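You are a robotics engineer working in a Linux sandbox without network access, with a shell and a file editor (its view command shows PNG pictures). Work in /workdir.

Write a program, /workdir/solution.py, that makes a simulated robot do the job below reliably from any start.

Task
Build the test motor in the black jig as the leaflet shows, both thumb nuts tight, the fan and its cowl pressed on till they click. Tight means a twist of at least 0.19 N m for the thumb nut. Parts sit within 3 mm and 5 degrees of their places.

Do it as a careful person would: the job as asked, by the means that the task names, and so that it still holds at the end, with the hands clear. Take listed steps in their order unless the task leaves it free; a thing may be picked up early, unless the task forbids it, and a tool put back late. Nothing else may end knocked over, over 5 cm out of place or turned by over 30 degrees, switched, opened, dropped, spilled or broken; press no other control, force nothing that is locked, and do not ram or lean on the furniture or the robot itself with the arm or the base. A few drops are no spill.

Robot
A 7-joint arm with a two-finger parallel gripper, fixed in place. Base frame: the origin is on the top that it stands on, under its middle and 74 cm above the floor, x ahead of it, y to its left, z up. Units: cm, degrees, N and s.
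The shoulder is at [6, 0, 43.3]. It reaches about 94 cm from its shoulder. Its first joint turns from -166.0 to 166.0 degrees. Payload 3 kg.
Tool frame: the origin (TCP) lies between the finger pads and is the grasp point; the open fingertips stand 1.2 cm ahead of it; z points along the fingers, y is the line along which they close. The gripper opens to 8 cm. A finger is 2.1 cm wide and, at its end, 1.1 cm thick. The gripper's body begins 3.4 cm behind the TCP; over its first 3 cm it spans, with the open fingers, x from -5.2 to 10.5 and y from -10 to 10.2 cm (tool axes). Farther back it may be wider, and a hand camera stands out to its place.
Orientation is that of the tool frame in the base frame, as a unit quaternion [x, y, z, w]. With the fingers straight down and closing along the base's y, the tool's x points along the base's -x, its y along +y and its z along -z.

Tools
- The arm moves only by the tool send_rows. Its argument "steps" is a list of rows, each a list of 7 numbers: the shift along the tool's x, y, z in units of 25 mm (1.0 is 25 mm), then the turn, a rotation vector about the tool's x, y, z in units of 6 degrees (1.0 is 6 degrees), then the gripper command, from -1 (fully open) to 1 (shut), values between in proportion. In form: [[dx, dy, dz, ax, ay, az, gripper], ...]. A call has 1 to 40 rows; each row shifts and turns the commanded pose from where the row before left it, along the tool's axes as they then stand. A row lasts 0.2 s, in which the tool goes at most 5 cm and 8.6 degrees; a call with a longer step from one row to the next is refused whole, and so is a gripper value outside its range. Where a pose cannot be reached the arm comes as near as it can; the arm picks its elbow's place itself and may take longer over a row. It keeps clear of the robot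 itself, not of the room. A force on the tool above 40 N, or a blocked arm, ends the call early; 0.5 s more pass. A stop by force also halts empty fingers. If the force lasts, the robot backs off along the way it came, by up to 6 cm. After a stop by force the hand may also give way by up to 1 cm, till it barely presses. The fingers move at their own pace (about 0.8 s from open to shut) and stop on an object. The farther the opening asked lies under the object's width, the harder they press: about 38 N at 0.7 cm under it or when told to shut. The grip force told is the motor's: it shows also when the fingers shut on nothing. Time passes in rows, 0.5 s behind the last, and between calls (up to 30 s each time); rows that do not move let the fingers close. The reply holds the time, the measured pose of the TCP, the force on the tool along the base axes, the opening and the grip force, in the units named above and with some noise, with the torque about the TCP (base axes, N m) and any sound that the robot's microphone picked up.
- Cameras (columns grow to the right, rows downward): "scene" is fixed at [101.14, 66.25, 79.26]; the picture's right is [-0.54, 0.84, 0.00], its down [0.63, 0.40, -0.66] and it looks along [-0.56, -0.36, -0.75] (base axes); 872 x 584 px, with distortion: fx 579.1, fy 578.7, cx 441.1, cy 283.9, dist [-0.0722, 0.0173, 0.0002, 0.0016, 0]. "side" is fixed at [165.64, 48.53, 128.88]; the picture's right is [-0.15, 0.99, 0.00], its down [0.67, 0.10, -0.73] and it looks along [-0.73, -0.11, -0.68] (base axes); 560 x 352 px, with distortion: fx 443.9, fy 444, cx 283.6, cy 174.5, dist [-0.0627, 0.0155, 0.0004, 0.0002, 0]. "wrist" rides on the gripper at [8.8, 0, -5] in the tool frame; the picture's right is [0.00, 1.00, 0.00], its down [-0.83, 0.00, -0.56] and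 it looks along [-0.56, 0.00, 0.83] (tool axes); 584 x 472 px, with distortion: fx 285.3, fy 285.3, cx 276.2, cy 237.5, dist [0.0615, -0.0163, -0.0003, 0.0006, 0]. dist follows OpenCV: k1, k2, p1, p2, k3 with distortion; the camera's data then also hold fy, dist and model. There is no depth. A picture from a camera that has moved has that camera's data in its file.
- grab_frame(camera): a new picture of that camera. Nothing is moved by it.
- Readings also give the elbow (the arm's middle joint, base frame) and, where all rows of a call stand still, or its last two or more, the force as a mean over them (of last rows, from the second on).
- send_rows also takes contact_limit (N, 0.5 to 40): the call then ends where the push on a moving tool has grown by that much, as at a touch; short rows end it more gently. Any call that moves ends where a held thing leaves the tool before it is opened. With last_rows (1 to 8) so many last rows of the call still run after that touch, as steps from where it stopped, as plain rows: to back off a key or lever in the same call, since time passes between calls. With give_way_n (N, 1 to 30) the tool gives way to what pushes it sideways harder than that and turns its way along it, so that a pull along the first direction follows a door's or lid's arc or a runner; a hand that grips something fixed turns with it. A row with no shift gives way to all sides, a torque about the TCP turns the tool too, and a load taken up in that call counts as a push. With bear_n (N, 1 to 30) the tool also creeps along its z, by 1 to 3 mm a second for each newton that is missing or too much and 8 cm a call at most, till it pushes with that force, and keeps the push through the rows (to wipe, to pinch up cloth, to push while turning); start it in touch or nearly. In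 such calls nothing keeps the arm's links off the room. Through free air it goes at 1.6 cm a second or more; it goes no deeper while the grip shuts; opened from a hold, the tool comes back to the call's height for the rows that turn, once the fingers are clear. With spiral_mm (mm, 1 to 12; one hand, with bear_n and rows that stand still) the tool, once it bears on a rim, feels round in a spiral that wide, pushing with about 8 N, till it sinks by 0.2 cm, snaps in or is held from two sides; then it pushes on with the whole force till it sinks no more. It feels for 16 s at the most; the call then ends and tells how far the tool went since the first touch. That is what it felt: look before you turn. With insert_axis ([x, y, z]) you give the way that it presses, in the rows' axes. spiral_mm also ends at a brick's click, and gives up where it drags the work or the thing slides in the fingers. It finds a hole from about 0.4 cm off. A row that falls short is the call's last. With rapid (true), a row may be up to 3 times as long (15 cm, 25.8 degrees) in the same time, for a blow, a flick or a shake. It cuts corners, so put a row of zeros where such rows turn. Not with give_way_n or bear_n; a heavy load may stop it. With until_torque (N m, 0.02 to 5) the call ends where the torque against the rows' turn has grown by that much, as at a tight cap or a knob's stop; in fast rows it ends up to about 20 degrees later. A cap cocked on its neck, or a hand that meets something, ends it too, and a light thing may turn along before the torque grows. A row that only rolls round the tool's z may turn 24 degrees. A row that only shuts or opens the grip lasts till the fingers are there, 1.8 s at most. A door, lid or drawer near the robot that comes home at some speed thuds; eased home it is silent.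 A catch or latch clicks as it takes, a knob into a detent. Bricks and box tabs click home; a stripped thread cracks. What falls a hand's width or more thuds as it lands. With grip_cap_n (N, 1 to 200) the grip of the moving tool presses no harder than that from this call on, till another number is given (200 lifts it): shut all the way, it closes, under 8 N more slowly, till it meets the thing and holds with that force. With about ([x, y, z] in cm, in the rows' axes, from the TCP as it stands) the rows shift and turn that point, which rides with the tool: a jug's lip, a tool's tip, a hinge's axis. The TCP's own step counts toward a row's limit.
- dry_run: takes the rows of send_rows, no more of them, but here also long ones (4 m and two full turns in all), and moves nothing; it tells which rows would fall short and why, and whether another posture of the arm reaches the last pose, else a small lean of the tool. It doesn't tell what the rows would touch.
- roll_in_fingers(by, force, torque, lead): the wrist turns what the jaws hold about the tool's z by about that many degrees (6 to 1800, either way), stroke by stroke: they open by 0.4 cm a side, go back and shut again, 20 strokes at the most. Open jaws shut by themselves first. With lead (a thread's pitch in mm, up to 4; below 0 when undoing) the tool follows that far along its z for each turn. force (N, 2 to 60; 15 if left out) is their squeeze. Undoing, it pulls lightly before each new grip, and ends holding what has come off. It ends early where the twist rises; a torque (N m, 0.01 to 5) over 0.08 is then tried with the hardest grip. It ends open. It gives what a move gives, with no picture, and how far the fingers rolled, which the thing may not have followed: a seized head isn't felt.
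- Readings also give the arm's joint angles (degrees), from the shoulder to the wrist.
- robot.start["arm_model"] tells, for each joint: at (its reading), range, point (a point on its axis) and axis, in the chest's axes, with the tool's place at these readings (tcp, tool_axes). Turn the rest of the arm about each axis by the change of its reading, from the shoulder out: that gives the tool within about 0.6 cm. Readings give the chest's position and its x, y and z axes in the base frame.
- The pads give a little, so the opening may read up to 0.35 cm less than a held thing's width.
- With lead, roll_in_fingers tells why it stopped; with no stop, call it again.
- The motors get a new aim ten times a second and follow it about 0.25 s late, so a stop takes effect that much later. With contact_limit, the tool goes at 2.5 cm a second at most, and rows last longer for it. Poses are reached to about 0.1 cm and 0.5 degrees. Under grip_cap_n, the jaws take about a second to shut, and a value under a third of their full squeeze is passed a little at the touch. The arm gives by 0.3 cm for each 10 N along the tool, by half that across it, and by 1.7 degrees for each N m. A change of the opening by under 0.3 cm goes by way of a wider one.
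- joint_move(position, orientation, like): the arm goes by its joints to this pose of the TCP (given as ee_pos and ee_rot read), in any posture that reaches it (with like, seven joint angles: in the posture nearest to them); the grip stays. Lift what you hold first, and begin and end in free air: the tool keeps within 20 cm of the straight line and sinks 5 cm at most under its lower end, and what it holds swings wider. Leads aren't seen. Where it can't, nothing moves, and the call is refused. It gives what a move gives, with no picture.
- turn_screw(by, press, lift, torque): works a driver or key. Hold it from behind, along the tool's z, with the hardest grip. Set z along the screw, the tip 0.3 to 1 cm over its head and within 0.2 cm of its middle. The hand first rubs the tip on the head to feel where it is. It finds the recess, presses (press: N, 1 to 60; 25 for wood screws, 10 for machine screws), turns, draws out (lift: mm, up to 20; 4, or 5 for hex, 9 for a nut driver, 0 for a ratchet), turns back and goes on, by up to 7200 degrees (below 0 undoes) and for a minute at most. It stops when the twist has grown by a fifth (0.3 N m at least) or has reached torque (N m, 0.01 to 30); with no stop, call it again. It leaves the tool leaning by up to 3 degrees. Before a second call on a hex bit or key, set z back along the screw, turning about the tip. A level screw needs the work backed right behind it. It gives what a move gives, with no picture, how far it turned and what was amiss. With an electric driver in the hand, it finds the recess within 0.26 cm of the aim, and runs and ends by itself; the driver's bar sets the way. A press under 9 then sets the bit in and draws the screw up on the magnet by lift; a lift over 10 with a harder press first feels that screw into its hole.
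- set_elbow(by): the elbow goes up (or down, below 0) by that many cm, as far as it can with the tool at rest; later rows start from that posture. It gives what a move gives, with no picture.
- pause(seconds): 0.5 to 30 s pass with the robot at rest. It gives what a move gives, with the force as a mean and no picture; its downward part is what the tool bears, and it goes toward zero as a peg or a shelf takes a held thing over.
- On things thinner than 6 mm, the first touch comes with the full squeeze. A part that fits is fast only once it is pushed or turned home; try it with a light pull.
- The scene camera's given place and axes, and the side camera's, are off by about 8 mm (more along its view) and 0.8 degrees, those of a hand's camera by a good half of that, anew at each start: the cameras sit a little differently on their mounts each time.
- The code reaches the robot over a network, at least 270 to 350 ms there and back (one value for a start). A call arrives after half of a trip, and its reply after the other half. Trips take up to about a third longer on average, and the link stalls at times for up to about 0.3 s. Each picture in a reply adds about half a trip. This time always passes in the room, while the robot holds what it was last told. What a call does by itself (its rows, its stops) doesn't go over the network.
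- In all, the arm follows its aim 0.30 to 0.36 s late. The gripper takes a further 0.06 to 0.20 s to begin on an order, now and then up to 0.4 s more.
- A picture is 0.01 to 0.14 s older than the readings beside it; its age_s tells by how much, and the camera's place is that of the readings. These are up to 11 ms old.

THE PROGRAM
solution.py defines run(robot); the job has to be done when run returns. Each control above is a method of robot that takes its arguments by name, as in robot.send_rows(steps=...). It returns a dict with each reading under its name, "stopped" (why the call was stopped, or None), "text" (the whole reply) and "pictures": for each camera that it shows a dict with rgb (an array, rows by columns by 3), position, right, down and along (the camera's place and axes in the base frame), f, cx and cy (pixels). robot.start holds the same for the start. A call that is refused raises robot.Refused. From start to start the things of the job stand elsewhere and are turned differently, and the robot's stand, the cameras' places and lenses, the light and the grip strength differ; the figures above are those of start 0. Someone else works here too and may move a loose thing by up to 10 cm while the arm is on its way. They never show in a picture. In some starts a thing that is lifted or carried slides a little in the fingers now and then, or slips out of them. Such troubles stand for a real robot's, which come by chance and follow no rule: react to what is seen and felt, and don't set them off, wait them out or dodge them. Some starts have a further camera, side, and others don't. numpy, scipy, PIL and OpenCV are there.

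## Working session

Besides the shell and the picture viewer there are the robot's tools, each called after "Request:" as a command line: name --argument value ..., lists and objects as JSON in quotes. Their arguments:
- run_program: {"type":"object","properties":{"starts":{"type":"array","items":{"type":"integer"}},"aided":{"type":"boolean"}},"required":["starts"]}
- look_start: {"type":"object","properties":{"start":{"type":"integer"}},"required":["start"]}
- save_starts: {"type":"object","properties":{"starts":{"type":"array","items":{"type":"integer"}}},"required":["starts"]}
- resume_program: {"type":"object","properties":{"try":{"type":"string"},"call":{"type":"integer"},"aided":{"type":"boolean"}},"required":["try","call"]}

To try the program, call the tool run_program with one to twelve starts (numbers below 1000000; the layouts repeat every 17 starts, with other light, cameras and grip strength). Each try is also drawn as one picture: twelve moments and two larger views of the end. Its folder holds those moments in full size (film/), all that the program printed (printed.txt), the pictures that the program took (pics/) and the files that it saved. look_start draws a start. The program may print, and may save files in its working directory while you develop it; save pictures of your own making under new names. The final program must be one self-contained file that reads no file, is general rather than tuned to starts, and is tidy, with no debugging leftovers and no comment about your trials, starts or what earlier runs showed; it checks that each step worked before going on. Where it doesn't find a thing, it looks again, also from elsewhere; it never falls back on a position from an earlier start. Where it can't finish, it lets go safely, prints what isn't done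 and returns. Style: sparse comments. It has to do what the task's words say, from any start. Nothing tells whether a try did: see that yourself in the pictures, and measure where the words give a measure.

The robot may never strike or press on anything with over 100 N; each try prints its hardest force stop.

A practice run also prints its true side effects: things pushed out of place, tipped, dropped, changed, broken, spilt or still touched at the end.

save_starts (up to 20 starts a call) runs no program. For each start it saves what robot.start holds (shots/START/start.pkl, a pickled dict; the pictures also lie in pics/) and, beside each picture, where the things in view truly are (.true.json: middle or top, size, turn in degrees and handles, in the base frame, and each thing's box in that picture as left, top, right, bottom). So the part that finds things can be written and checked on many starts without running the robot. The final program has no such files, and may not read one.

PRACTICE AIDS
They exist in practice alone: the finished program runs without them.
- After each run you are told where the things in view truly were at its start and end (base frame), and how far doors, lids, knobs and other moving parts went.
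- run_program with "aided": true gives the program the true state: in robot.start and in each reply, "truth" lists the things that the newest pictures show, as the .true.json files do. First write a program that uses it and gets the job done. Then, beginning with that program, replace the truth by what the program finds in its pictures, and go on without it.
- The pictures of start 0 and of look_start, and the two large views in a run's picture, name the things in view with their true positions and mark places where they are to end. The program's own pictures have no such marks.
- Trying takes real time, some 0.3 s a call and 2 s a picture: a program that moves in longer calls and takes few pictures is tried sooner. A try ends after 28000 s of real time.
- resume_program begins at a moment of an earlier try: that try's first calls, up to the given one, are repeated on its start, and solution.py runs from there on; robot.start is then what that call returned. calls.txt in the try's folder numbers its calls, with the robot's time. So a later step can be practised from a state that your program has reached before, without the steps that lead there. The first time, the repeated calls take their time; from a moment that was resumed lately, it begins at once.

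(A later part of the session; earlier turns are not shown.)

```bash
cd /workdir; cat src/f_sight.py; cat src/x_dev.py
```

```text
# ---------------------------------------------------------------- looking

SEARCH_ORDER = ["housing", "stator", "bearing", "nut", "rear shield", "front shield", "cowl", "block", "fan", "rotor"]
# Merits of a match: worth a closer look, enough after that, enough among known things, and enough in any case.
HINT, FAIR, GOOD, CLEAR = 0.04, 0.13, 0.2, 0.3


class Sight:
    """Finds things with the cameras and keeps their poses up to date."""

    def __init__(self, arm):
        self.arm, self.things = arm, arm.things
        self.mount = inverse(arm.measured) @ View(arm.robot.start["pictures"]["wrist"]).pose
        self.bench = None
        self.unseen = Thing("unseen")
        self.leaflet = Thing("leaflet room")
        self.jig = [Thing("jig"), Thing("jig fittings")]
        self.stand = Thing("stand", np.eye(4))
        self.things += [self.stand, *self.jig, self.leaflet, self.unseen]

    def snap(self, camera="wrist"):
        view = View(self.arm.robot.grab_frame(camera=camera)["pictures"][camera])
        if camera == "wrist":
            view.hand, view.pose = self.arm.pose, self.arm.pose @ self.mount
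            for finger in np.split(finger_points(self.arm.width), 2):
                pixels = view.project(carry(view.hand, np.vstack([finger, finger - 2 * UP])))
                cv2.fillConvexPoly(view.free, cv2.convexHull(pixels.astype(np.int32)), 0)
            view.free = cv2.erode(view.free, np.ones((9, 9)))
        return view

    def screens(self, *skip):
        """The things that may hide others."""
        return self.arm.obstacles((self.unseen, self.leaflet, *skip))

    def look_at(self, point, distance, yaw=None, lean=-15, spread=90):
        """A picture of a point from about that distance and direction; None if the arm cannot get there."""
        yaw = heading(point) if yaw is None else yaw
        changes = [(turned, leant, farther) for turned in range(-spread, spread + 1, 15)
                   for leant in (0, 12, -12, 25, -25, 40) for farther in (0, 5)]
        refusals = 0
        for turned, leant, farther in sorted(changes, key=lambda c: abs(c[0]) / 2 + abs(c[1]) + 4 * c[2]):
            pose = hand_at(point, yaw + turned, lean + leant)
            pose = shifted(pose, -pose[:3, :3] @ (self.mount[:3, 2] * (distance + farther) + self.mount[:3, 3]))
            joints = self.arm.posture(pose)
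            if joints is not None and joints[3] < MOST_FOLDED and self.arm.clearance(joints)[0] > 1.5 and refusals < 3:
                try:
                    self.arm.travel(pose, joints)
                    return self.snap()
                except Slipped:
                    raise
                except Failed:
                    refusals += 1
        return None

    def place_bench(self, pose):
        self.bench = self.arm.bench = self.unseen.pose = self.jig[0].pose = self.jig[1].pose = pose

    def find_bench(self):
        """Finds the jig, the leaflet behind it and the wall; gives the leaflet's pose against the jig's."""
        cameras = [name for name in ("scene", "side") if name in self.arm.robot.start["pictures"]]
        for aside in (0, 0, 25, -50):
            if aside:
                self.arm.jump(upright(0, 0, 0, aside) @ raised(self.arm.pose, max(42 - self.arm.pose[2, 3], 0)))
            for view in map(self.snap, cameras):
                merit, jig, _ = best_match(search(SHAPES["jig"], grid(upright(40, 0), 70, 130, 0.6), [view], count=1,
                                                  yaws=(yaw, yaw + 10)) for yaw in range(0, 180, 20))
                if merit < 0.22:
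                    continue
                bench = max((jig, jig @ upright(0, 0, 0, 180)),
                            key=lambda pose: view.colour("mat", view.project(grid(pose @ upright(0, 23), 80, 6, 1))).mean())
                merit, leaflet, _ = search(SHAPES["leaflet"], grid(bench @ upright(0, 27), 60, 22, 0.7), [view], count=3,
                                           yaws=heading(bench[:3, 0]) + np.arange(-20, 21, 4))
                if merit > 0.08:
                    self.place_bench(bench)
                    self.leaflet.pose = shifted(leaflet, -2 * bench[:3, 1])
                    self.things.append(Thing("wall", bench))
                    return inverse(bench) @ leaflet
        raise Failed("the jig and the leaflet were not found")

    def survey(self):
        outwards = np.sign(self.bench[:3, 0] @ self.bench[:3, 3])
        out = heading(self.bench[:3, 0] * outwards)
        stops = [(0, -3, 0), (20, -3, 0), (36, -3, 0), (36, 15, 0), (20, 15, 0), (0, 15, 0),
                 (-12, 15, 180), (-28, 15, 180), (-28, -3, 180), (-12, -3, 180)]
        views = [self.look_at(carry(self.bench, vec((along * outwards, across, 0)))[0], 36, out + turned, -12)
                 for along, across, turned in stops]
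        return [view for view in views if view]

    def under_stand(self):
        views = [self.look_at(vec(x, y, 0), 34, yaw, 22) for x, y, yaw in ((13, 0, 180), (12, 12, 215), (8, 17, 255))]
        return [view for view in views if view]

    def calibrate(self, views):
        """Measures the jig's pose and the hand camera's place on its mount together."""
        shape, fittings = self.jig[0].shape, self.jig[1]
        corners = shell((-7.5, -3.5, 3), (7.5, 3.5, 3), 7.5)
        seen = []
        for view in views:
            if view.shows(view.project(carry(self.bench, corners))).mean() > 0.8:
                merit, pose, _ = search(shape, grid(self.bench, 9, 9, 0.4), [view], count=1,
                                        yaws=heading(self.bench[:3, 0]) + np.arange(-8, 9, 4))
                if merit > 0.05:
                    fittings.pose = pose
                    pose, support, _ = fit(shape, pose, [view], (0.5, 0.5, 0.5, 1, 1, 2), [fittings], (6, 4, 3, 2))
                    if support > 0.3:
                        seen.append((view, view.project(carry(pose, corners))))
        if len(seen) < 4:
            raise Failed("the hand camera did not see the jig often enough")

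        def misses(x):
            points = carry(self.bench @ upright(x[0], x[1], 0, x[2]), corners)
            return np.ravel([view.project(points, view.hand @ nudged(self.mount, x[3:])) - pixels for view, pixels in seen])

        x = least_squares(misses, np.zeros(9), loss="soft_l1").x
        self.place_bench(self.bench @ upright(x[0], x[1], 0, x[2]))
        self.mount = nudged(self.mount, x[3:])
        for view in views:
            view.pose = view.hand @ self.mount
        pose, _, change = fit(shape, self.bench, views, (1, 1, 0, 0, 0, 2), [fittings], (3, 2, 1.5, 1.5),
                              mount_slack=(0.4, 0.4, 0.4, 0.6, 0.6, 0.6))
        self.place_bench(pose)
        self.mount = self.mount @ change

    def align_fingertips(self, views):
        """Swings the camera's place about the far point that the jig has fixed, till the fingertips show where they are."""
        views = [copy(view) for view in views]
        for view in views:
            view.pose, view.free = self.mount, np.ones_like(view.free)
        tips, support, _ = fit(SHAPES["open fingertips"], np.eye(4), views, (0, 0, 0, 0.8, 0.8, 0), (), (12, 4, 2, 1.5),
                               rest=inverse(self.mount @ frame(28 * UP)))
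        if support > 0.4:
            self.mount = inverse(tips) @ self.mount

    def explore(self):
        """Finds the fixtures and all parts."""
        leaflet = self.find_bench()
        views = self.survey()
        out = heading(self.bench[:3, 3])
        for turned, lean in (110, -10), (55, -35), (0, 10), (-55, -35), (-110, -10), (180, -30):
            views += filter(None, [self.look_at(self.bench[:3, 3] + 3 * UP, 22, out + turned, lean, 30)])
        self.calibrate(views)
        self.align_fingertips(views)
        rough = self.bench @ leaflet
        fine, support, _ = fit(SHAPES["leaflet"], rough, views, (2, 2, 0, 0, 0, 3), self.screens(), (20, 10, 3, 2))
        self.leaflet.pose = fine if support > 0.55 else shifted(rough, -1.5 * self.bench[:3, 1])
        for more, least in product((list, self.under_stand), (CLEAR, GOOD)):
            views += more() if self.missing() and least == CLEAR else []
            for thing in self.missing():
                match = self.match(thing, [thing.shape], [self.mat()], views)
                thing.pose = match.pose if match.merit > least else None
        for thing in self.missing():
            self.hunt(thing, [thing.shape], [self.mat()], views)
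        self.unseen.pose = None

    def mat(self):
        """The places on the mat that nothing takes up."""
        places = grid(self.bench @ upright(0, 7), 108, 48, 0.4)
        screens = self.screens()
        places = places[(gaps(screens, places + 0.7 * UP, 1.0) > 0.6) & (gaps([self.leaflet], places) > -1.5)]
        return places[gaps([other for other in screens if other.kind == "rotor"], places + 5 * UP, 1.0) > 0.6]

    def missing(self):
        things = [thing for thing in self.things if thing.pose is None and thing.kind in SEARCH_ORDER]
        return sorted(things, key=lambda thing: SEARCH_ORDER.index(thing.kind))

    def match(self, thing, looks, regions, views):
        return best_match(search(look, places, views, self.screens(thing)) for look in looks for places in regions)

    def examine(self, thing, looks, regions, point, views):
        """The best match round a point in closer pictures, also for a thing that has come to rest on another."""
        screens = self.screens(thing)
        views = facing(self.look_round(point, 22) + views, point, [self.stand])[:3]
        resting = self.match(thing, looks, [places[norm(places[:, :2] - point[:2]) < 7] for places in regions], views)
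        if 0 < resting.merit < 1.5 * CLEAR:
            resting = best_match([resting, loosened(resting, views, screens, False)])
        if resting.merit > CLEAR * (1 if resting.shape is looks[0] else 1.4) or len(looks) == 1:
            return resting
        places = np.vstack([grid(frame((*point[:2], height)), 11, 11, 0.5) for height in np.arange(0, 4.1, 0.8)])
        matches = [search(look, places, views, screens) for look in looks]
        propped = best_match(loosened(match, views, screens, True) for match in [resting, *matches] if match.merit > 0)
        return propped if propped.merit > 1.2 * resting.merit + 0.03 else resting

    def hunt(self, thing, looks, regions, views):
        """Follows up the best matches for a thing; tells whether it was found."""
        for _ in range(3):
            match = self.match(thing, looks, regions, views)
            if match.merit < HINT:
                break
            point = carry(match.pose, match.shape.middle[None])[0]
            if match.merit < CLEAR or match.shape is not looks[0]:
                match = self.examine(thing, looks, regions, point, views)
            if match.merit > FAIR:
                thing.pose, thing.shape = match.pose, match.shape
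                return True
            regions = [places[norm(places[:, :2] - point[:2]) > 5] for places in regions]
        return False

    def recognise(self, part, view):
        """How well a view shows a part near its last pose, and the pose that it shows."""
        screens, spin = self.screens(part), 6 * bool(part.shape.period)
        pose, support = (refit if spin else fit)(part.shape, part.pose, [view], (0.6, 0.6, 0, 0, 0, spin), screens,
                                                 (16, 3, 2, 1.5))[:2]
        return support * max(likeness(part.shape, pose[None], [view])[0], 0.3 * (not part.standing)), pose

    def in_view(self, part, view):
        points = carry(part.pose, part.shape.spots[0][1])
        return view.shows(view.project(points)).mean() > 0.8 and behind(self.screens(part), view.eye, points).mean() < 0.3

    def review(self, view, target):
        """Checks the loose parts in a view and finds those that were moved; tells whether all had stayed."""
        doubted = []
        for part in self.screens() if view else ():
            if part.loose and norm(part.middle - view.eye) < 42 and self.in_view(part, view):
                merit, pose = self.recognise(part, view)
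                if merit < 1.5 * HINT:
                    doubted.append((part, part.middle))
                elif part is target:
                    part.pose = pose
        for part, middle in doubted:
            self.find_again(part, [middle])
        return all(norm(part.middle - middle) < 0.5 for part, middle in doubted)

    def find_again(self, part, trail, ledges=NO_LOAD):
        """Looks for a part from two sides along a trail, then all over the bench and under the stand."""
        part.pose = None
        self.arm.rise()
        self.unseen.pose = self.bench
        try:
            spots = np.linspace(trail[0], trail[-1], int(norm(trail[-1] - trail[0]) / 18) + 1) * (1, 1, 0)
            views = [view for spot in spots for view in self.look_round(spot, 34)]
            for more, farthest in (list, 16), (self.survey, np.inf), (self.under_stand, np.inf):
                views += more()
                regions = [places[norm(places[:, None, :2] - spots[:, :2]).min(1) < farthest] for places in (self.mat(), ledges)]
                if self.hunt(part, LOOKS[part.kind], regions, views):
                    return
        finally:
            self.unseen.pose = None
        raise Failed(f"the {part.kind} was not found")

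    def look_round(self, point, distance):
        """Pictures of a point from two sides; from low down if it lies under the stand."""
        if behind([self.stand], point + 30 * UP, point[None])[0]:
            views = [self.look_at(point, 32, heading(vec(-10, 0, 0) - point) + turned, 25, 15) for turned in (-20, 20)]
        else:
            views = [self.look_at(point, distance, heading(point) + turned, -15) for turned in (-50, 50)]
        return [view for view in views if view]

    def in_hand(self, part, held):
        """The part's pose in the fingers, which let it slide and turn between them only, and the fit's support."""
        view, spin, screens = self.snap(), 6 * bool(part.shape.period), self.screens(part)
        stayed = fit(part.shape, view.hand @ held, [view], (0.3, 0.03, 0.3, 0, 0, spin), screens, (8, 4, 3, 2), rest=held)[:2]
        slid = refit(part.shape, view.hand @ held, [view], (0.5, 0.03, 0.6, 0.3, 6, spin), screens, (24, 10, 4, 3, 2), held)
        doubt = min(1.3 + 0.015 * (180 - tilt_of(held)), 2)  # a part that is held aslant shows its tilt poorly
        pose, support = slid if slid[1] > doubt * stayed[1] else stayed
        seen = inverse(view.hand) @ pose
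        ray, shift = self.mount[:3, 3] / norm(self.mount[:3, 3]), (seen @ inverse(held))[:3, 3]
        unsure = ray * (ray @ shift) * (norm(np.cross(ray, shift)) < 0.15)
        return shifted(seen, -vec(unsure[0], shift[1], unsure[2])), support

    def in_seat(self, part, views):
        """Where a part that was just put in shows, measured against the jig; None if it does not show."""
        jig, spin = self.jig[0], 3 * bool(part.shape.period)
        for view in views:
            fit(jig.shape, jig.pose, [view], np.zeros(6), self.screens(jig), (4, 3, 2), mount_slack=(0.1, 0.1, 0.1, 0.4, 0.4, 0.4))
        pose, support, _ = fit(part.shape, part.pose, views, (0.4, 0.4, 0.4, 3, 3, spin), self.screens(part), (16, 4, 3, 2))
        return raised(pose, max(part.pose[2, 3] - pose[2, 3], 0)) if support > 0.3 else None


def offset(shape, pose, other, depth=np.inf):
    """How far a part's edges, to a depth under its top, lie apart in two poses, but for turns that its shape allows."""
    change, points = inverse(other) @ pose, shape.lines[shape.lines[:, 2] > shape.height - depth, :3]
    yaw = heading(change[:3, 0])
    change = change @ upright(0, 0, 0, (wrap(yaw, shape.period) if shape.period else 0) - yaw)
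    return np.percentile(norm(carry(change, points) - points), 90)


import pickle,builtins,os,re,time,traceback,functools
np.set_printoptions(precision=2,suppress=True,linewidth=200)
_log=open('log.txt','w') if os.path.basename(os.getcwd())!='workdir' else None
_D=dict(n=0,truth=[],job=None,depth=0,t=time.time())
def log(*a):builtins.print(' '*_D['depth']+' '.join(str(x) for x in a),file=_log,flush=True)
_NAME={'front shield':'front end shield','bearing':'ball bearing','stator':'wound stator','rotor':'motor rotor','housing':'housing ring','rear shield':'rear end shield','nut':'thumb nut','fan':'cooling fan','cowl':'fan cowl'}
def _true(kind,c):
    T=[t for t in _D['truth'] if t['name']==_NAME.get(kind)]
    if not T:return '-'
    t=min(T,key=lambda t:norm(vec(*t['centre'])-c));return f"true-est {vec(*t['centre'])-c} foot {t.get('foot_top_z')} tilt {t.get('tilt')} yaw {t['yaw']}"
def _p(P):return 'None' if P is None else f'{P[:3,3]} yaw {heading(P[:3,0]):.1f} tilt {tilt_of(P):.1f}'
def _d(A,B):
    D=inverse(A)@B;return f'{D[:3,3]} {rotvec(D[:3,:3]).round(1)}'
class _Robot:
    def __init__(self,r):self.r=r;self.start=r.start;self.Refused=r.Refused;self.calls=0
    def __getattr__(self,name):
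        def call(**k):
            try:d=getattr(self.r,name)(**k)
            except self.Refused as e:log('!! refused',name,e,_D['job'].arm.joints.round(),vec(*k.get('like',[])).round(),k.get('position'));raise
            self.calls+=1
            if name=='grab_frame':_D['truth']=d.get('truth') or [];_D['pic']=d['pictures'][k['camera']];return d
            extra=[l[:260] for l in d['text'].split('\n') if not re.match('clock|ee_|contact_f|mean f|torque|grip|joint|elbow|chest|stopped|pict|$',l)]
            pass
            opts={a:b for a,b in k.items() if a not in('steps','position','orientation','like','insert_axis')}
            if extra or d['stopped'] or name=='roll_in_fingers' or 'bear_n' in k or 'until_torque' in k:log(f"#{self.calls} {d['clock']:.0f}s",name,*opts.values(),vec(*d['ee_pos']),'F',vec(*d['contact_force']),*(['T',d['torque'][2],'J',vec(*d['joint angles'])[[2,4,5,6]].round()] if 'torque' in str(k) else []),'w',d['grip_width'],re.sub('the force on the tool changed by.*|; the commanded.*','',d['stopped'] or '')[:110],*extra)
            return d
        return call
def _wrap(cls,name,before=None,after=None):
    f=getattr(cls,name)
    @functools.wraps(f)
    def g(self,*a,**k):
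        if before:log(f"[{name}] #{_D['robot'].calls}",before(self,*a,**k));_D['depth']+=1
        try:r=f(self,*a,**k)
        except Failed as e:
            if before:log('!!',name,type(e).__name__,e)
            raise
        finally:_D['depth']-=bool(before)
        if after:
            m=after(self,r,*a,**k)
            if m:log(name,m)
        return r
    setattr(cls,name,g)
def _snapped(self,v,camera='wrist'):
    _D['n']+=1;v.n=_D['n'];job=_D['job']
    pickle.dump(dict(pic=_D['pic'],pose=self.arm.pose,joints=self.arm.joints,mount=self.mount,w=self.arm.width,truth=_D['truth'],camera=camera,held=job.part and (job.part.kind,job.held),things=[(t.kind,t.pose,t.loose) for t in self.things]),open(f'v{v.n:03d}.pkl','wb'))
_wrap(Sight,'snap',after=_snapped)
_wrap(Sight,'calibrate',after=lambda s,r,v:f'{_p(s.bench)} mount {s.mount[:3,3]} views {len(v)}')
_wrap(Sight,'explore',lambda s:'',lambda s,r:f'leaflet {_p(inverse(s.bench)@s.leaflet.pose)} '+' '.join(f'{t.kind}{t.pose[:2,3].round(1)}' for t in s.things if t.loose and t.pose is not None))
def _rec(s,r,p,v):
    if r[0]<.15 or norm(r[1][:3,3]-p.pose[:3,3])>.25 or p is _D.get('target'):return f'v{v.n} {p.kind} merit {r[0]:.2f} moved {r[1][:2,3]-p.pose[:2,3]} '+_true(p.kind,carry(r[1],UP[None]*p.shape.height/2)[0])
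_wrap(Sight,'recognise',after=_rec)
_wrap(Sight,'find_again',lambda s,p,*a,**k:p.kind,lambda s,r,p,*a,**k:_p(p.pose)+' '+_true(p.kind,p.middle))
_wrap(Sight,'in_hand',after=lambda s,r,p,h,*a:f"v{_D['n']} sup {r[1]:.2f} change(tool) {(r[0]-h)[:3,3]} {rotvec(r[0][:3,:3]@h[:3,:3].T).round(1)} w {s.arm.width} est yaw {heading((s.arm.pose@r[0])[:3,0]):.0f} tilt {tilt_of(s.arm.pose@r[0]):.0f} "+_true(p.kind,carry(s.arm.pose@r[0],UP[None]*p.shape.height/2)[0]))
def _pick(s,p,g=None,k=()):_D['target']=p;return f'{p.kind} {_p(p.pose)} any {not g}'
_wrap(Job,'take',after=lambda s,r,p,re:f'{re.grip[:3]} {re.grip[5:]} gap {re.gap:.2f}')
_wrap(Job,'plan_set_down',after=lambda s,r,*a:f'{_p(r.pose@s.held)} lean {180-tilt_of(r.pose):.0f} gap {r.gap:.2f}')
_wrap(Job,'pick',_pick,lambda s,r,*a:f'{r} w {s.arm.width} lean {180-tilt_of(s.arm.pose):.0f}')
for _n in('set_down','mount','fetch','tighten','unscrew','rake','bring_out','prepare','inspect'):
    if hasattr(Job,_n):_wrap(Job,_n,lambda s,*a,**k:' '.join(str(getattr(x,'kind',x if type(x) in(str,int) else ''))for x in a)+f" {time.time()-_D['t']:.0f}s real")
_fit=fit
def fit(shape,pose,views,slack,*a,**k):
    r=_fit(shape,pose,views,slack,*a,**k)
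    if traceback.extract_stack(limit=2)[0].name in('inspect','in_seat'):
        kind=[n for n in SHAPES if SHAPES[n] is shape][0];log(f'v{views[0].n} fit sup {r[1]:.2f}',(r[0]-pose)[:3,3],f'tilt {tilt_of(r[0]):.1f}',_true(kind,carry(r[0],UP[None]*shape.height/2)[0]))
    return r
_wrap(Job,'insert',after=lambda s,r,st,g,*a:f'{r} height {s.arm.measured[2,3]-g[2,3]:.2f} off {s.arm.measured[:2,3]-g[:2,3]}')
def print(*a):log('PRINT',*a)
_search=search
def search(shape,*a,**k):
    r=_search(shape,*a,**k)
    if 'hunt' in[f.name for f in traceback.extract_stack(limit=7)] and r[0]>.03:log(f'search v{_D["n"]} merit {r[0]:.2f}',_p(r[1]))
    return r
_wrap(Sight,'examine',after=lambda s,r,t,*a:f'{t.kind} v{_D["n"]} merit {r.merit:.2f} {_p(r.pose)}')
_add=Job.persist
def _persist(self,action,*a):
    pickle.dump(dict(things=[(t.kind,t.pose,t.loose,t.shape.rest) for t in self.arm.things],motor=[self.parts.index(p) for p in self.motor],mount=self.sight.mount,bench=self.sight.bench,base=self.base,pose=self.arm.pose,opening=self.arm.opening,model={k:v for k,v in self.arm.robot.start.items() if k in('arm_model','chest position')}),open(f'state{_D["robot"].calls}.pkl','wb'))
    if a and a[0].kind==_D.get('stop'):raise Failed('stopped for development')
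    return _add(self,action,*a)
Job.persist=_persist
_init=Job.__init__
def _new(self,robot):_D['job']=self;_init(self,robot)
Job.__init__=_new
_run=run
def run(robot):
    _D['robot']=_Robot(robot)
    try:_run(_D['robot'])
    except Exception:log(traceback.format_exc());raise
    log('END',_D['robot'].calls,'calls',f"{time.time()-_D['t']:.0f}s real")
```

```bash
cd /workdir; cat src/a_base.py src/d_room.py
```

```text
"""Builds the test motor in its jig, in the order of the leaflet. Units: cm, degrees, N."""
from collections import namedtuple
from contextlib import contextmanager, suppress
from copy import copy
from functools import cached_property, lru_cache
from itertools import compress, product

import cv2
import numpy as np
from scipy.optimize import least_squares
from scipy.spatial.transform import Rotation

UP = np.array([0.0, 0.0, 1.0])


class Failed(Exception):
    """A step that did not work."""


def vec(*values):
    return np.array(values, float)


def norm(v):
    return np.sqrt(np.einsum("...i,...i", v, v))


def wrap(angle, period=360):
    return (angle + period / 2) % period - period / 2


def heading(v):
    return np.degrees(np.arctan2(v[1], v[0]))


def level(yaw):
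    return vec(np.cos(np.radians(yaw)), np.sin(np.radians(yaw)), 0)


def turn(rotvec):
    return Rotation.from_rotvec(rotvec, degrees=True).as_matrix()


def rotvec(matrix):
    return Rotation.from_matrix(matrix).as_rotvec(degrees=True)


def frame(position=(0, 0, 0), rotation=np.eye(3)):
    pose = np.eye(4)
    pose[:3, :3], pose[:3, 3] = rotation, position
    return pose


def upright(x, y, z=0.0, yaw=0.0):
    return frame((x, y, z), turn(UP * yaw))


def hand_at(position, yaw, lean=0.0):
    """Fingers down, the camera looking towards yaw; lean swings the fingertips that way."""
    return frame(position, turn(UP * yaw) @ turn((0, 180 - lean, 0)))


def shifted(pose, shift):
    return frame(pose[:3, 3] + shift, pose[:3, :3])


def raised(pose, height):
    return shifted(pose, UP * height)


def inverse(pose):
    return frame(-pose[:3, :3].T @ pose[:3, 3], pose[:3, :3].T)


def carry(pose, points):
    return points @ np.swapaxes(pose[..., :3, :3], -1, -2) + pose[..., None, :3, 3]


def tilt_of(pose):
    return np.degrees(np.arccos(np.clip(pose[2, 2], -1, 1)))


# ---------------------------------------------------------------- moving

def inside_bench(bench, points):
    """How far points lie from the bench's front edge, or from where the mat ends."""
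    along, across = np.moveaxis(carry(inverse(bench), points)[..., :2], -1, 0)
    return np.minimum(across + 17.5, 60 - abs(along))


def least_gap(things, centres, radii, far=9.0):
    """For sets of balls, the least gap to the things or to the bench, which counts 2 cm lower."""
    floor = (centres[..., 2] - radii).min(-1)
    return np.minimum((gaps(things, centres, far) - radii).min(-1), np.where(floor > 0.08, floor + 2, floor - 0.1))


NO_LOAD = np.zeros((0, 3))
MOST_FOLDED = 167


class Slipped(Failed):
    """The part has left the fingers."""


class Refused(Failed):
    """The arm would not make a move."""


class Arm:
    def __init__(self, robot, things):
        self.robot, self.things = robot, things
        self.kinematics = Kinematics(robot.start)
        self.opening = 8.0
        self.load = NO_LOAD
        self.bench = None
        self.trail = []
        self.clicked = False
        self.note(robot.start)
        self.pose = self.measured

    def note(self, reply):
        self.reply = reply
        self.stopped = reply.get("stopped") or "out of reach" * ("out of reach" in reply.get("text", ""))
        self.clicked |= any(sound in str(reply.get("heard")) for sound in ("snap", "click"))
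        self.measured = frame(reply["ee_pos"], Rotation.from_quat(reply["ee_rot"]).as_matrix())
        self.joints = vec(*reply["joint angles"])
        self.width = reply["grip_width"]

    def obstacles(self, skip=()):
        return [thing for thing in self.things if thing.pose is not None and thing not in skip]

    def hand_clearance(self, tools, opening=None, skip=(), load=None):
        """For poses of the tool, the least gap between the room and the hand with its load."""
        fingers = finger_points(self.width if opening is None else opening)
        hand = np.vstack([HAND, balls(fingers), balls(self.load if load is None else load)])
        return least_gap(self.obstacles(skip), carry(tools, hand[:, :3]), hand[:, 3])

    def clearance(self, joints, opening=None, skip=(), load=None):
        """The same for rows of joint angles, with the arm's links."""
        tools, points, axes = self.kinematics.forward(np.atleast_2d(joints))
        links = least_gap(self.obstacles(skip), *link_balls(points, axes), 14.0)
        return np.minimum(links, self.hand_clearance(tools, opening, skip, load))

    def posture(self, pose, near=None):
        return self.kinematics.solve(pose, near)

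    def postures(self, poses):
        """Joint angles that follow a list of poses without a change of posture, or None."""
        path = []
        for pose in poses:
            joints = self.posture(pose, path[-1] if path else None)
            if joints is None or path and abs(joints - path[-1]).max() > 40:
                return None
            path.append(joints)

    def waypoints(self, pose, joints):
        """A pose, and others above it, leaning or farther from the arm's column, and over the jig, with their postures."""
        outwards = level(heading(pose[:3, 3] - self.kinematics.shoulder))
        vias = [shifted(pose, UP * up + outwards * out) for up in (0.5, 3, 6, 10, 15, 22, 30) for out in (0, 7, 15)]
        vias += [frame(pose[:3, 3] + UP * up, turn(np.cross(UP, outwards) * 25) @ pose[:3, :3]) for up in (6, 12, 18)]
        vias += [hand_at(self.bench[:3, 3] + UP * height, heading(self.bench[:3, 3])) for height in (28, 40)]
        stops = [(via, self.posture(via, joints)) for via in vias[1:]]
        return [(pose, joints)] + [(via, q) for via, q in stops if q is not None and q[3] < MOST_FOLDED + 5]

    def route(self, goal, joints, barred):
        """The shortest and lowest way to a pose that keeps clear of the room, and a load over the bench."""
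        inside = min(5, *inside_bench(self.bench, vec(self.pose[:3, 3], goal[:3, 3]))) - 1 if len(self.load) else -np.inf
        ends = vec(self.joints, joints)
        end_gaps = self.clearance(ends) - 0.15
        if end_gaps[1] < -0.3:
            raise Failed("there is no room for the arm at its goal")

        @lru_cache(None)
        def leg(first, second):
            """By how much a leg's gap exceeds the 2 cm wanted of it, or the less that its tight ends allow."""
            sweep = np.linspace(first, second, int(abs(vec(*second) - first).max() / 2) + 2)
            gap, away = self.clearance(sweep), norm(sweep[:, None] - ends)
            if (gap < (end_gaps + 0.03 * away).min(1).clip(max=0.3)).any() or second in barred and first == tuple(self.joints):
                return -np.inf
            strays = inside_bench(self.bench, self.kinematics.forward(sweep)[0][:, :3, 3]).min() < inside
            return min((gap - (end_gaps + 0.08 * away).min(1).clip(max=2)).min(), -1.5 if strays else 0)

        def cost(route):
            postures = np.array([self.joints] + [q for _, q in route])
            folded = (postures[1:-1, 3] > MOST_FOLDED).sum()
            return norm(np.diff(postures, axis=0)).sum() / 10 + len(route) + max(pose[2, 3] for pose, _ in route) / 3 + 30 * folded

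        def routes():
            yield [(goal, joints)]
            firsts, lasts = self.waypoints(self.pose, self.joints), self.waypoints(goal, joints)
            yield from sorted(([first] * (first is not firsts[0]) + [last] * (last is not lasts[0]) + [lasts[0]]
                               for first, last in product(firsts, lasts)), key=cost)

        best, best_gap = None, -9
        for route in routes():
            stops = [tuple(self.joints)] + [tuple(q) for _, q in route]
            legs = list(zip(stops, stops[1:]))
            if all(leg(*ends) >= best_gap for ends in legs[::2] + legs[1::2]):
                best, best_gap = route, min(leg(*ends) for ends in legs) + 0.1
                if best_gap > 0:
                    break
        if best is None:
            raise Failed("there is no clear way for the arm")
        return best

    def stages(self, pose, joints):
        """Splits a move so that no piece of it swings a load far."""
        sweep, up = np.linspace(self.joints, joints, 40)[:-2], self.pose[2, :3]
        for tool, q in zip(self.kinematics.forward(sweep)[0], sweep):
            if len(self.load) and tool[2, :3] @ up < np.cos(np.radians(13)):
                up = tool[2, :3]
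                yield tool, q
        yield pose, joints

    def travel(self, goal, joints=None):
        """Goes through free air to a pose."""
        joints = self.posture(goal) if joints is None else joints
        if joints is None:
            raise Failed("a pose is out of reach")
        lowest, barred = carry(self.pose, self.load)[:, 2].min(initial=1), []
        if lowest < 0.6:
            self.slide(raised(self.pose, 0.8 - lowest), 0.5, contact_limit=5)
        while True:
            try:
                for pose, q in self.route(goal, joints, barred):
                    for stage in self.stages(pose, q):
                        self.jump(*stage)
                return
            except Refused:
                barred.append(tuple(q))
                if len(barred) > 5:
                    raise

    def rise(self):
        """Lifts the hand over all parts."""
        lowest = carry(self.pose, np.vstack([HAND[:, :3], finger_points(8), self.load]))[:, 2].min()
        if lowest < 13:
            stops = self.waypoints(raised(self.pose, 13 - lowest), self.joints)[1:]
            self.travel(*min(stops, key=lambda stop: norm(stop[1] - self.joints)
                             + 99 * (self.clearance(stop[1])[0] < 2 or stop[1][3] > MOST_FOLDED)))

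    def jump(self, pose, joints=None):
        """One move by the joints, which ends more exactly than rows do; a short one may go by rows instead."""
        joints = self.joints if joints is None else joints
        try:
            self.note(self.robot.joint_move(position=pose[:3, 3].tolist(), like=joints.tolist(),
                                            orientation=Rotation.from_matrix(pose[:3, :3]).as_quat().tolist()))
            self.pose = self.measured if self.stopped else pose
            self.check_load()
        except self.robot.Refused as refusal:
            if abs(joints - self.joints).max() > 25 or norm(pose[:3, 3] - self.pose[:3, 3]) > 9:
                raise Refused(f"a move was refused: {refusal}")
            self.slide(pose, 1.0, contact_limit=8)
        if self.stopped:
            raise Failed(f"a move was stopped: {self.stopped}")

    def check_load(self):
        self.trail = self.trail[-1:] + [self.measured[:3, 3]]
        if len(self.load) and self.width < 0.3:
            self.pose = self.measured
            raise Slipped("the part slipped out of the fingers")

    def rows(self, rows, **options):
        grip = float(np.clip(1 - self.opening / 4, -1, 1))
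        self.note(self.robot.send_rows(steps=[[*map(float, row), grip] for row in rows], **options))
        self.check_load()

    def slide(self, goal, pace=2.0, **options):
        """Goes straight to a pose, pace cm a row; tells whether it got there without a stop."""
        start = self.pose
        shift, spin = goal[:3, 3] - start[:3, 3], rotvec(start[:3, :3].T @ goal[:3, :3])
        count = int(np.clip(np.ceil(max(norm(shift) / pace, norm(spin) / 6)), 1, 40))
        self.rows([[*(shift @ start[:3, :3] @ turn(spin * i / count) / count / 2.5), *(spin / count / 6)]
                   for i in range(count)], **options)
        if "out of reach" in self.stopped:
            goal = self.measured
        elif self.stopped:
            done = (self.measured[:3, 3] - start[:3, 3]) @ shift / max(shift @ shift, 1e-6)
            goal = frame(start[:3, 3] + shift * done, start[:3, :3] @ turn(spin * np.clip(done, 0, 1)))
        self.pose = goal
        return not self.stopped

    def lower(self, height, pace, limit):
        """Goes straight down to a height, or till it pushes with the limit; gives how far above that it ended."""
        self.slide(raised(self.pose, height - self.pose[2, 3]), pace, contact_limit=limit)
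        return self.measured[2, 3] - height

    def grip(self, opening):
        self.opening = opening
        self.rows([[0] * 6])

    def roll(self, **options):
        self.note(self.robot.roll_in_fingers(**options))
        self.pose, self.opening = self.measured, self.width
        self.check_load()
```

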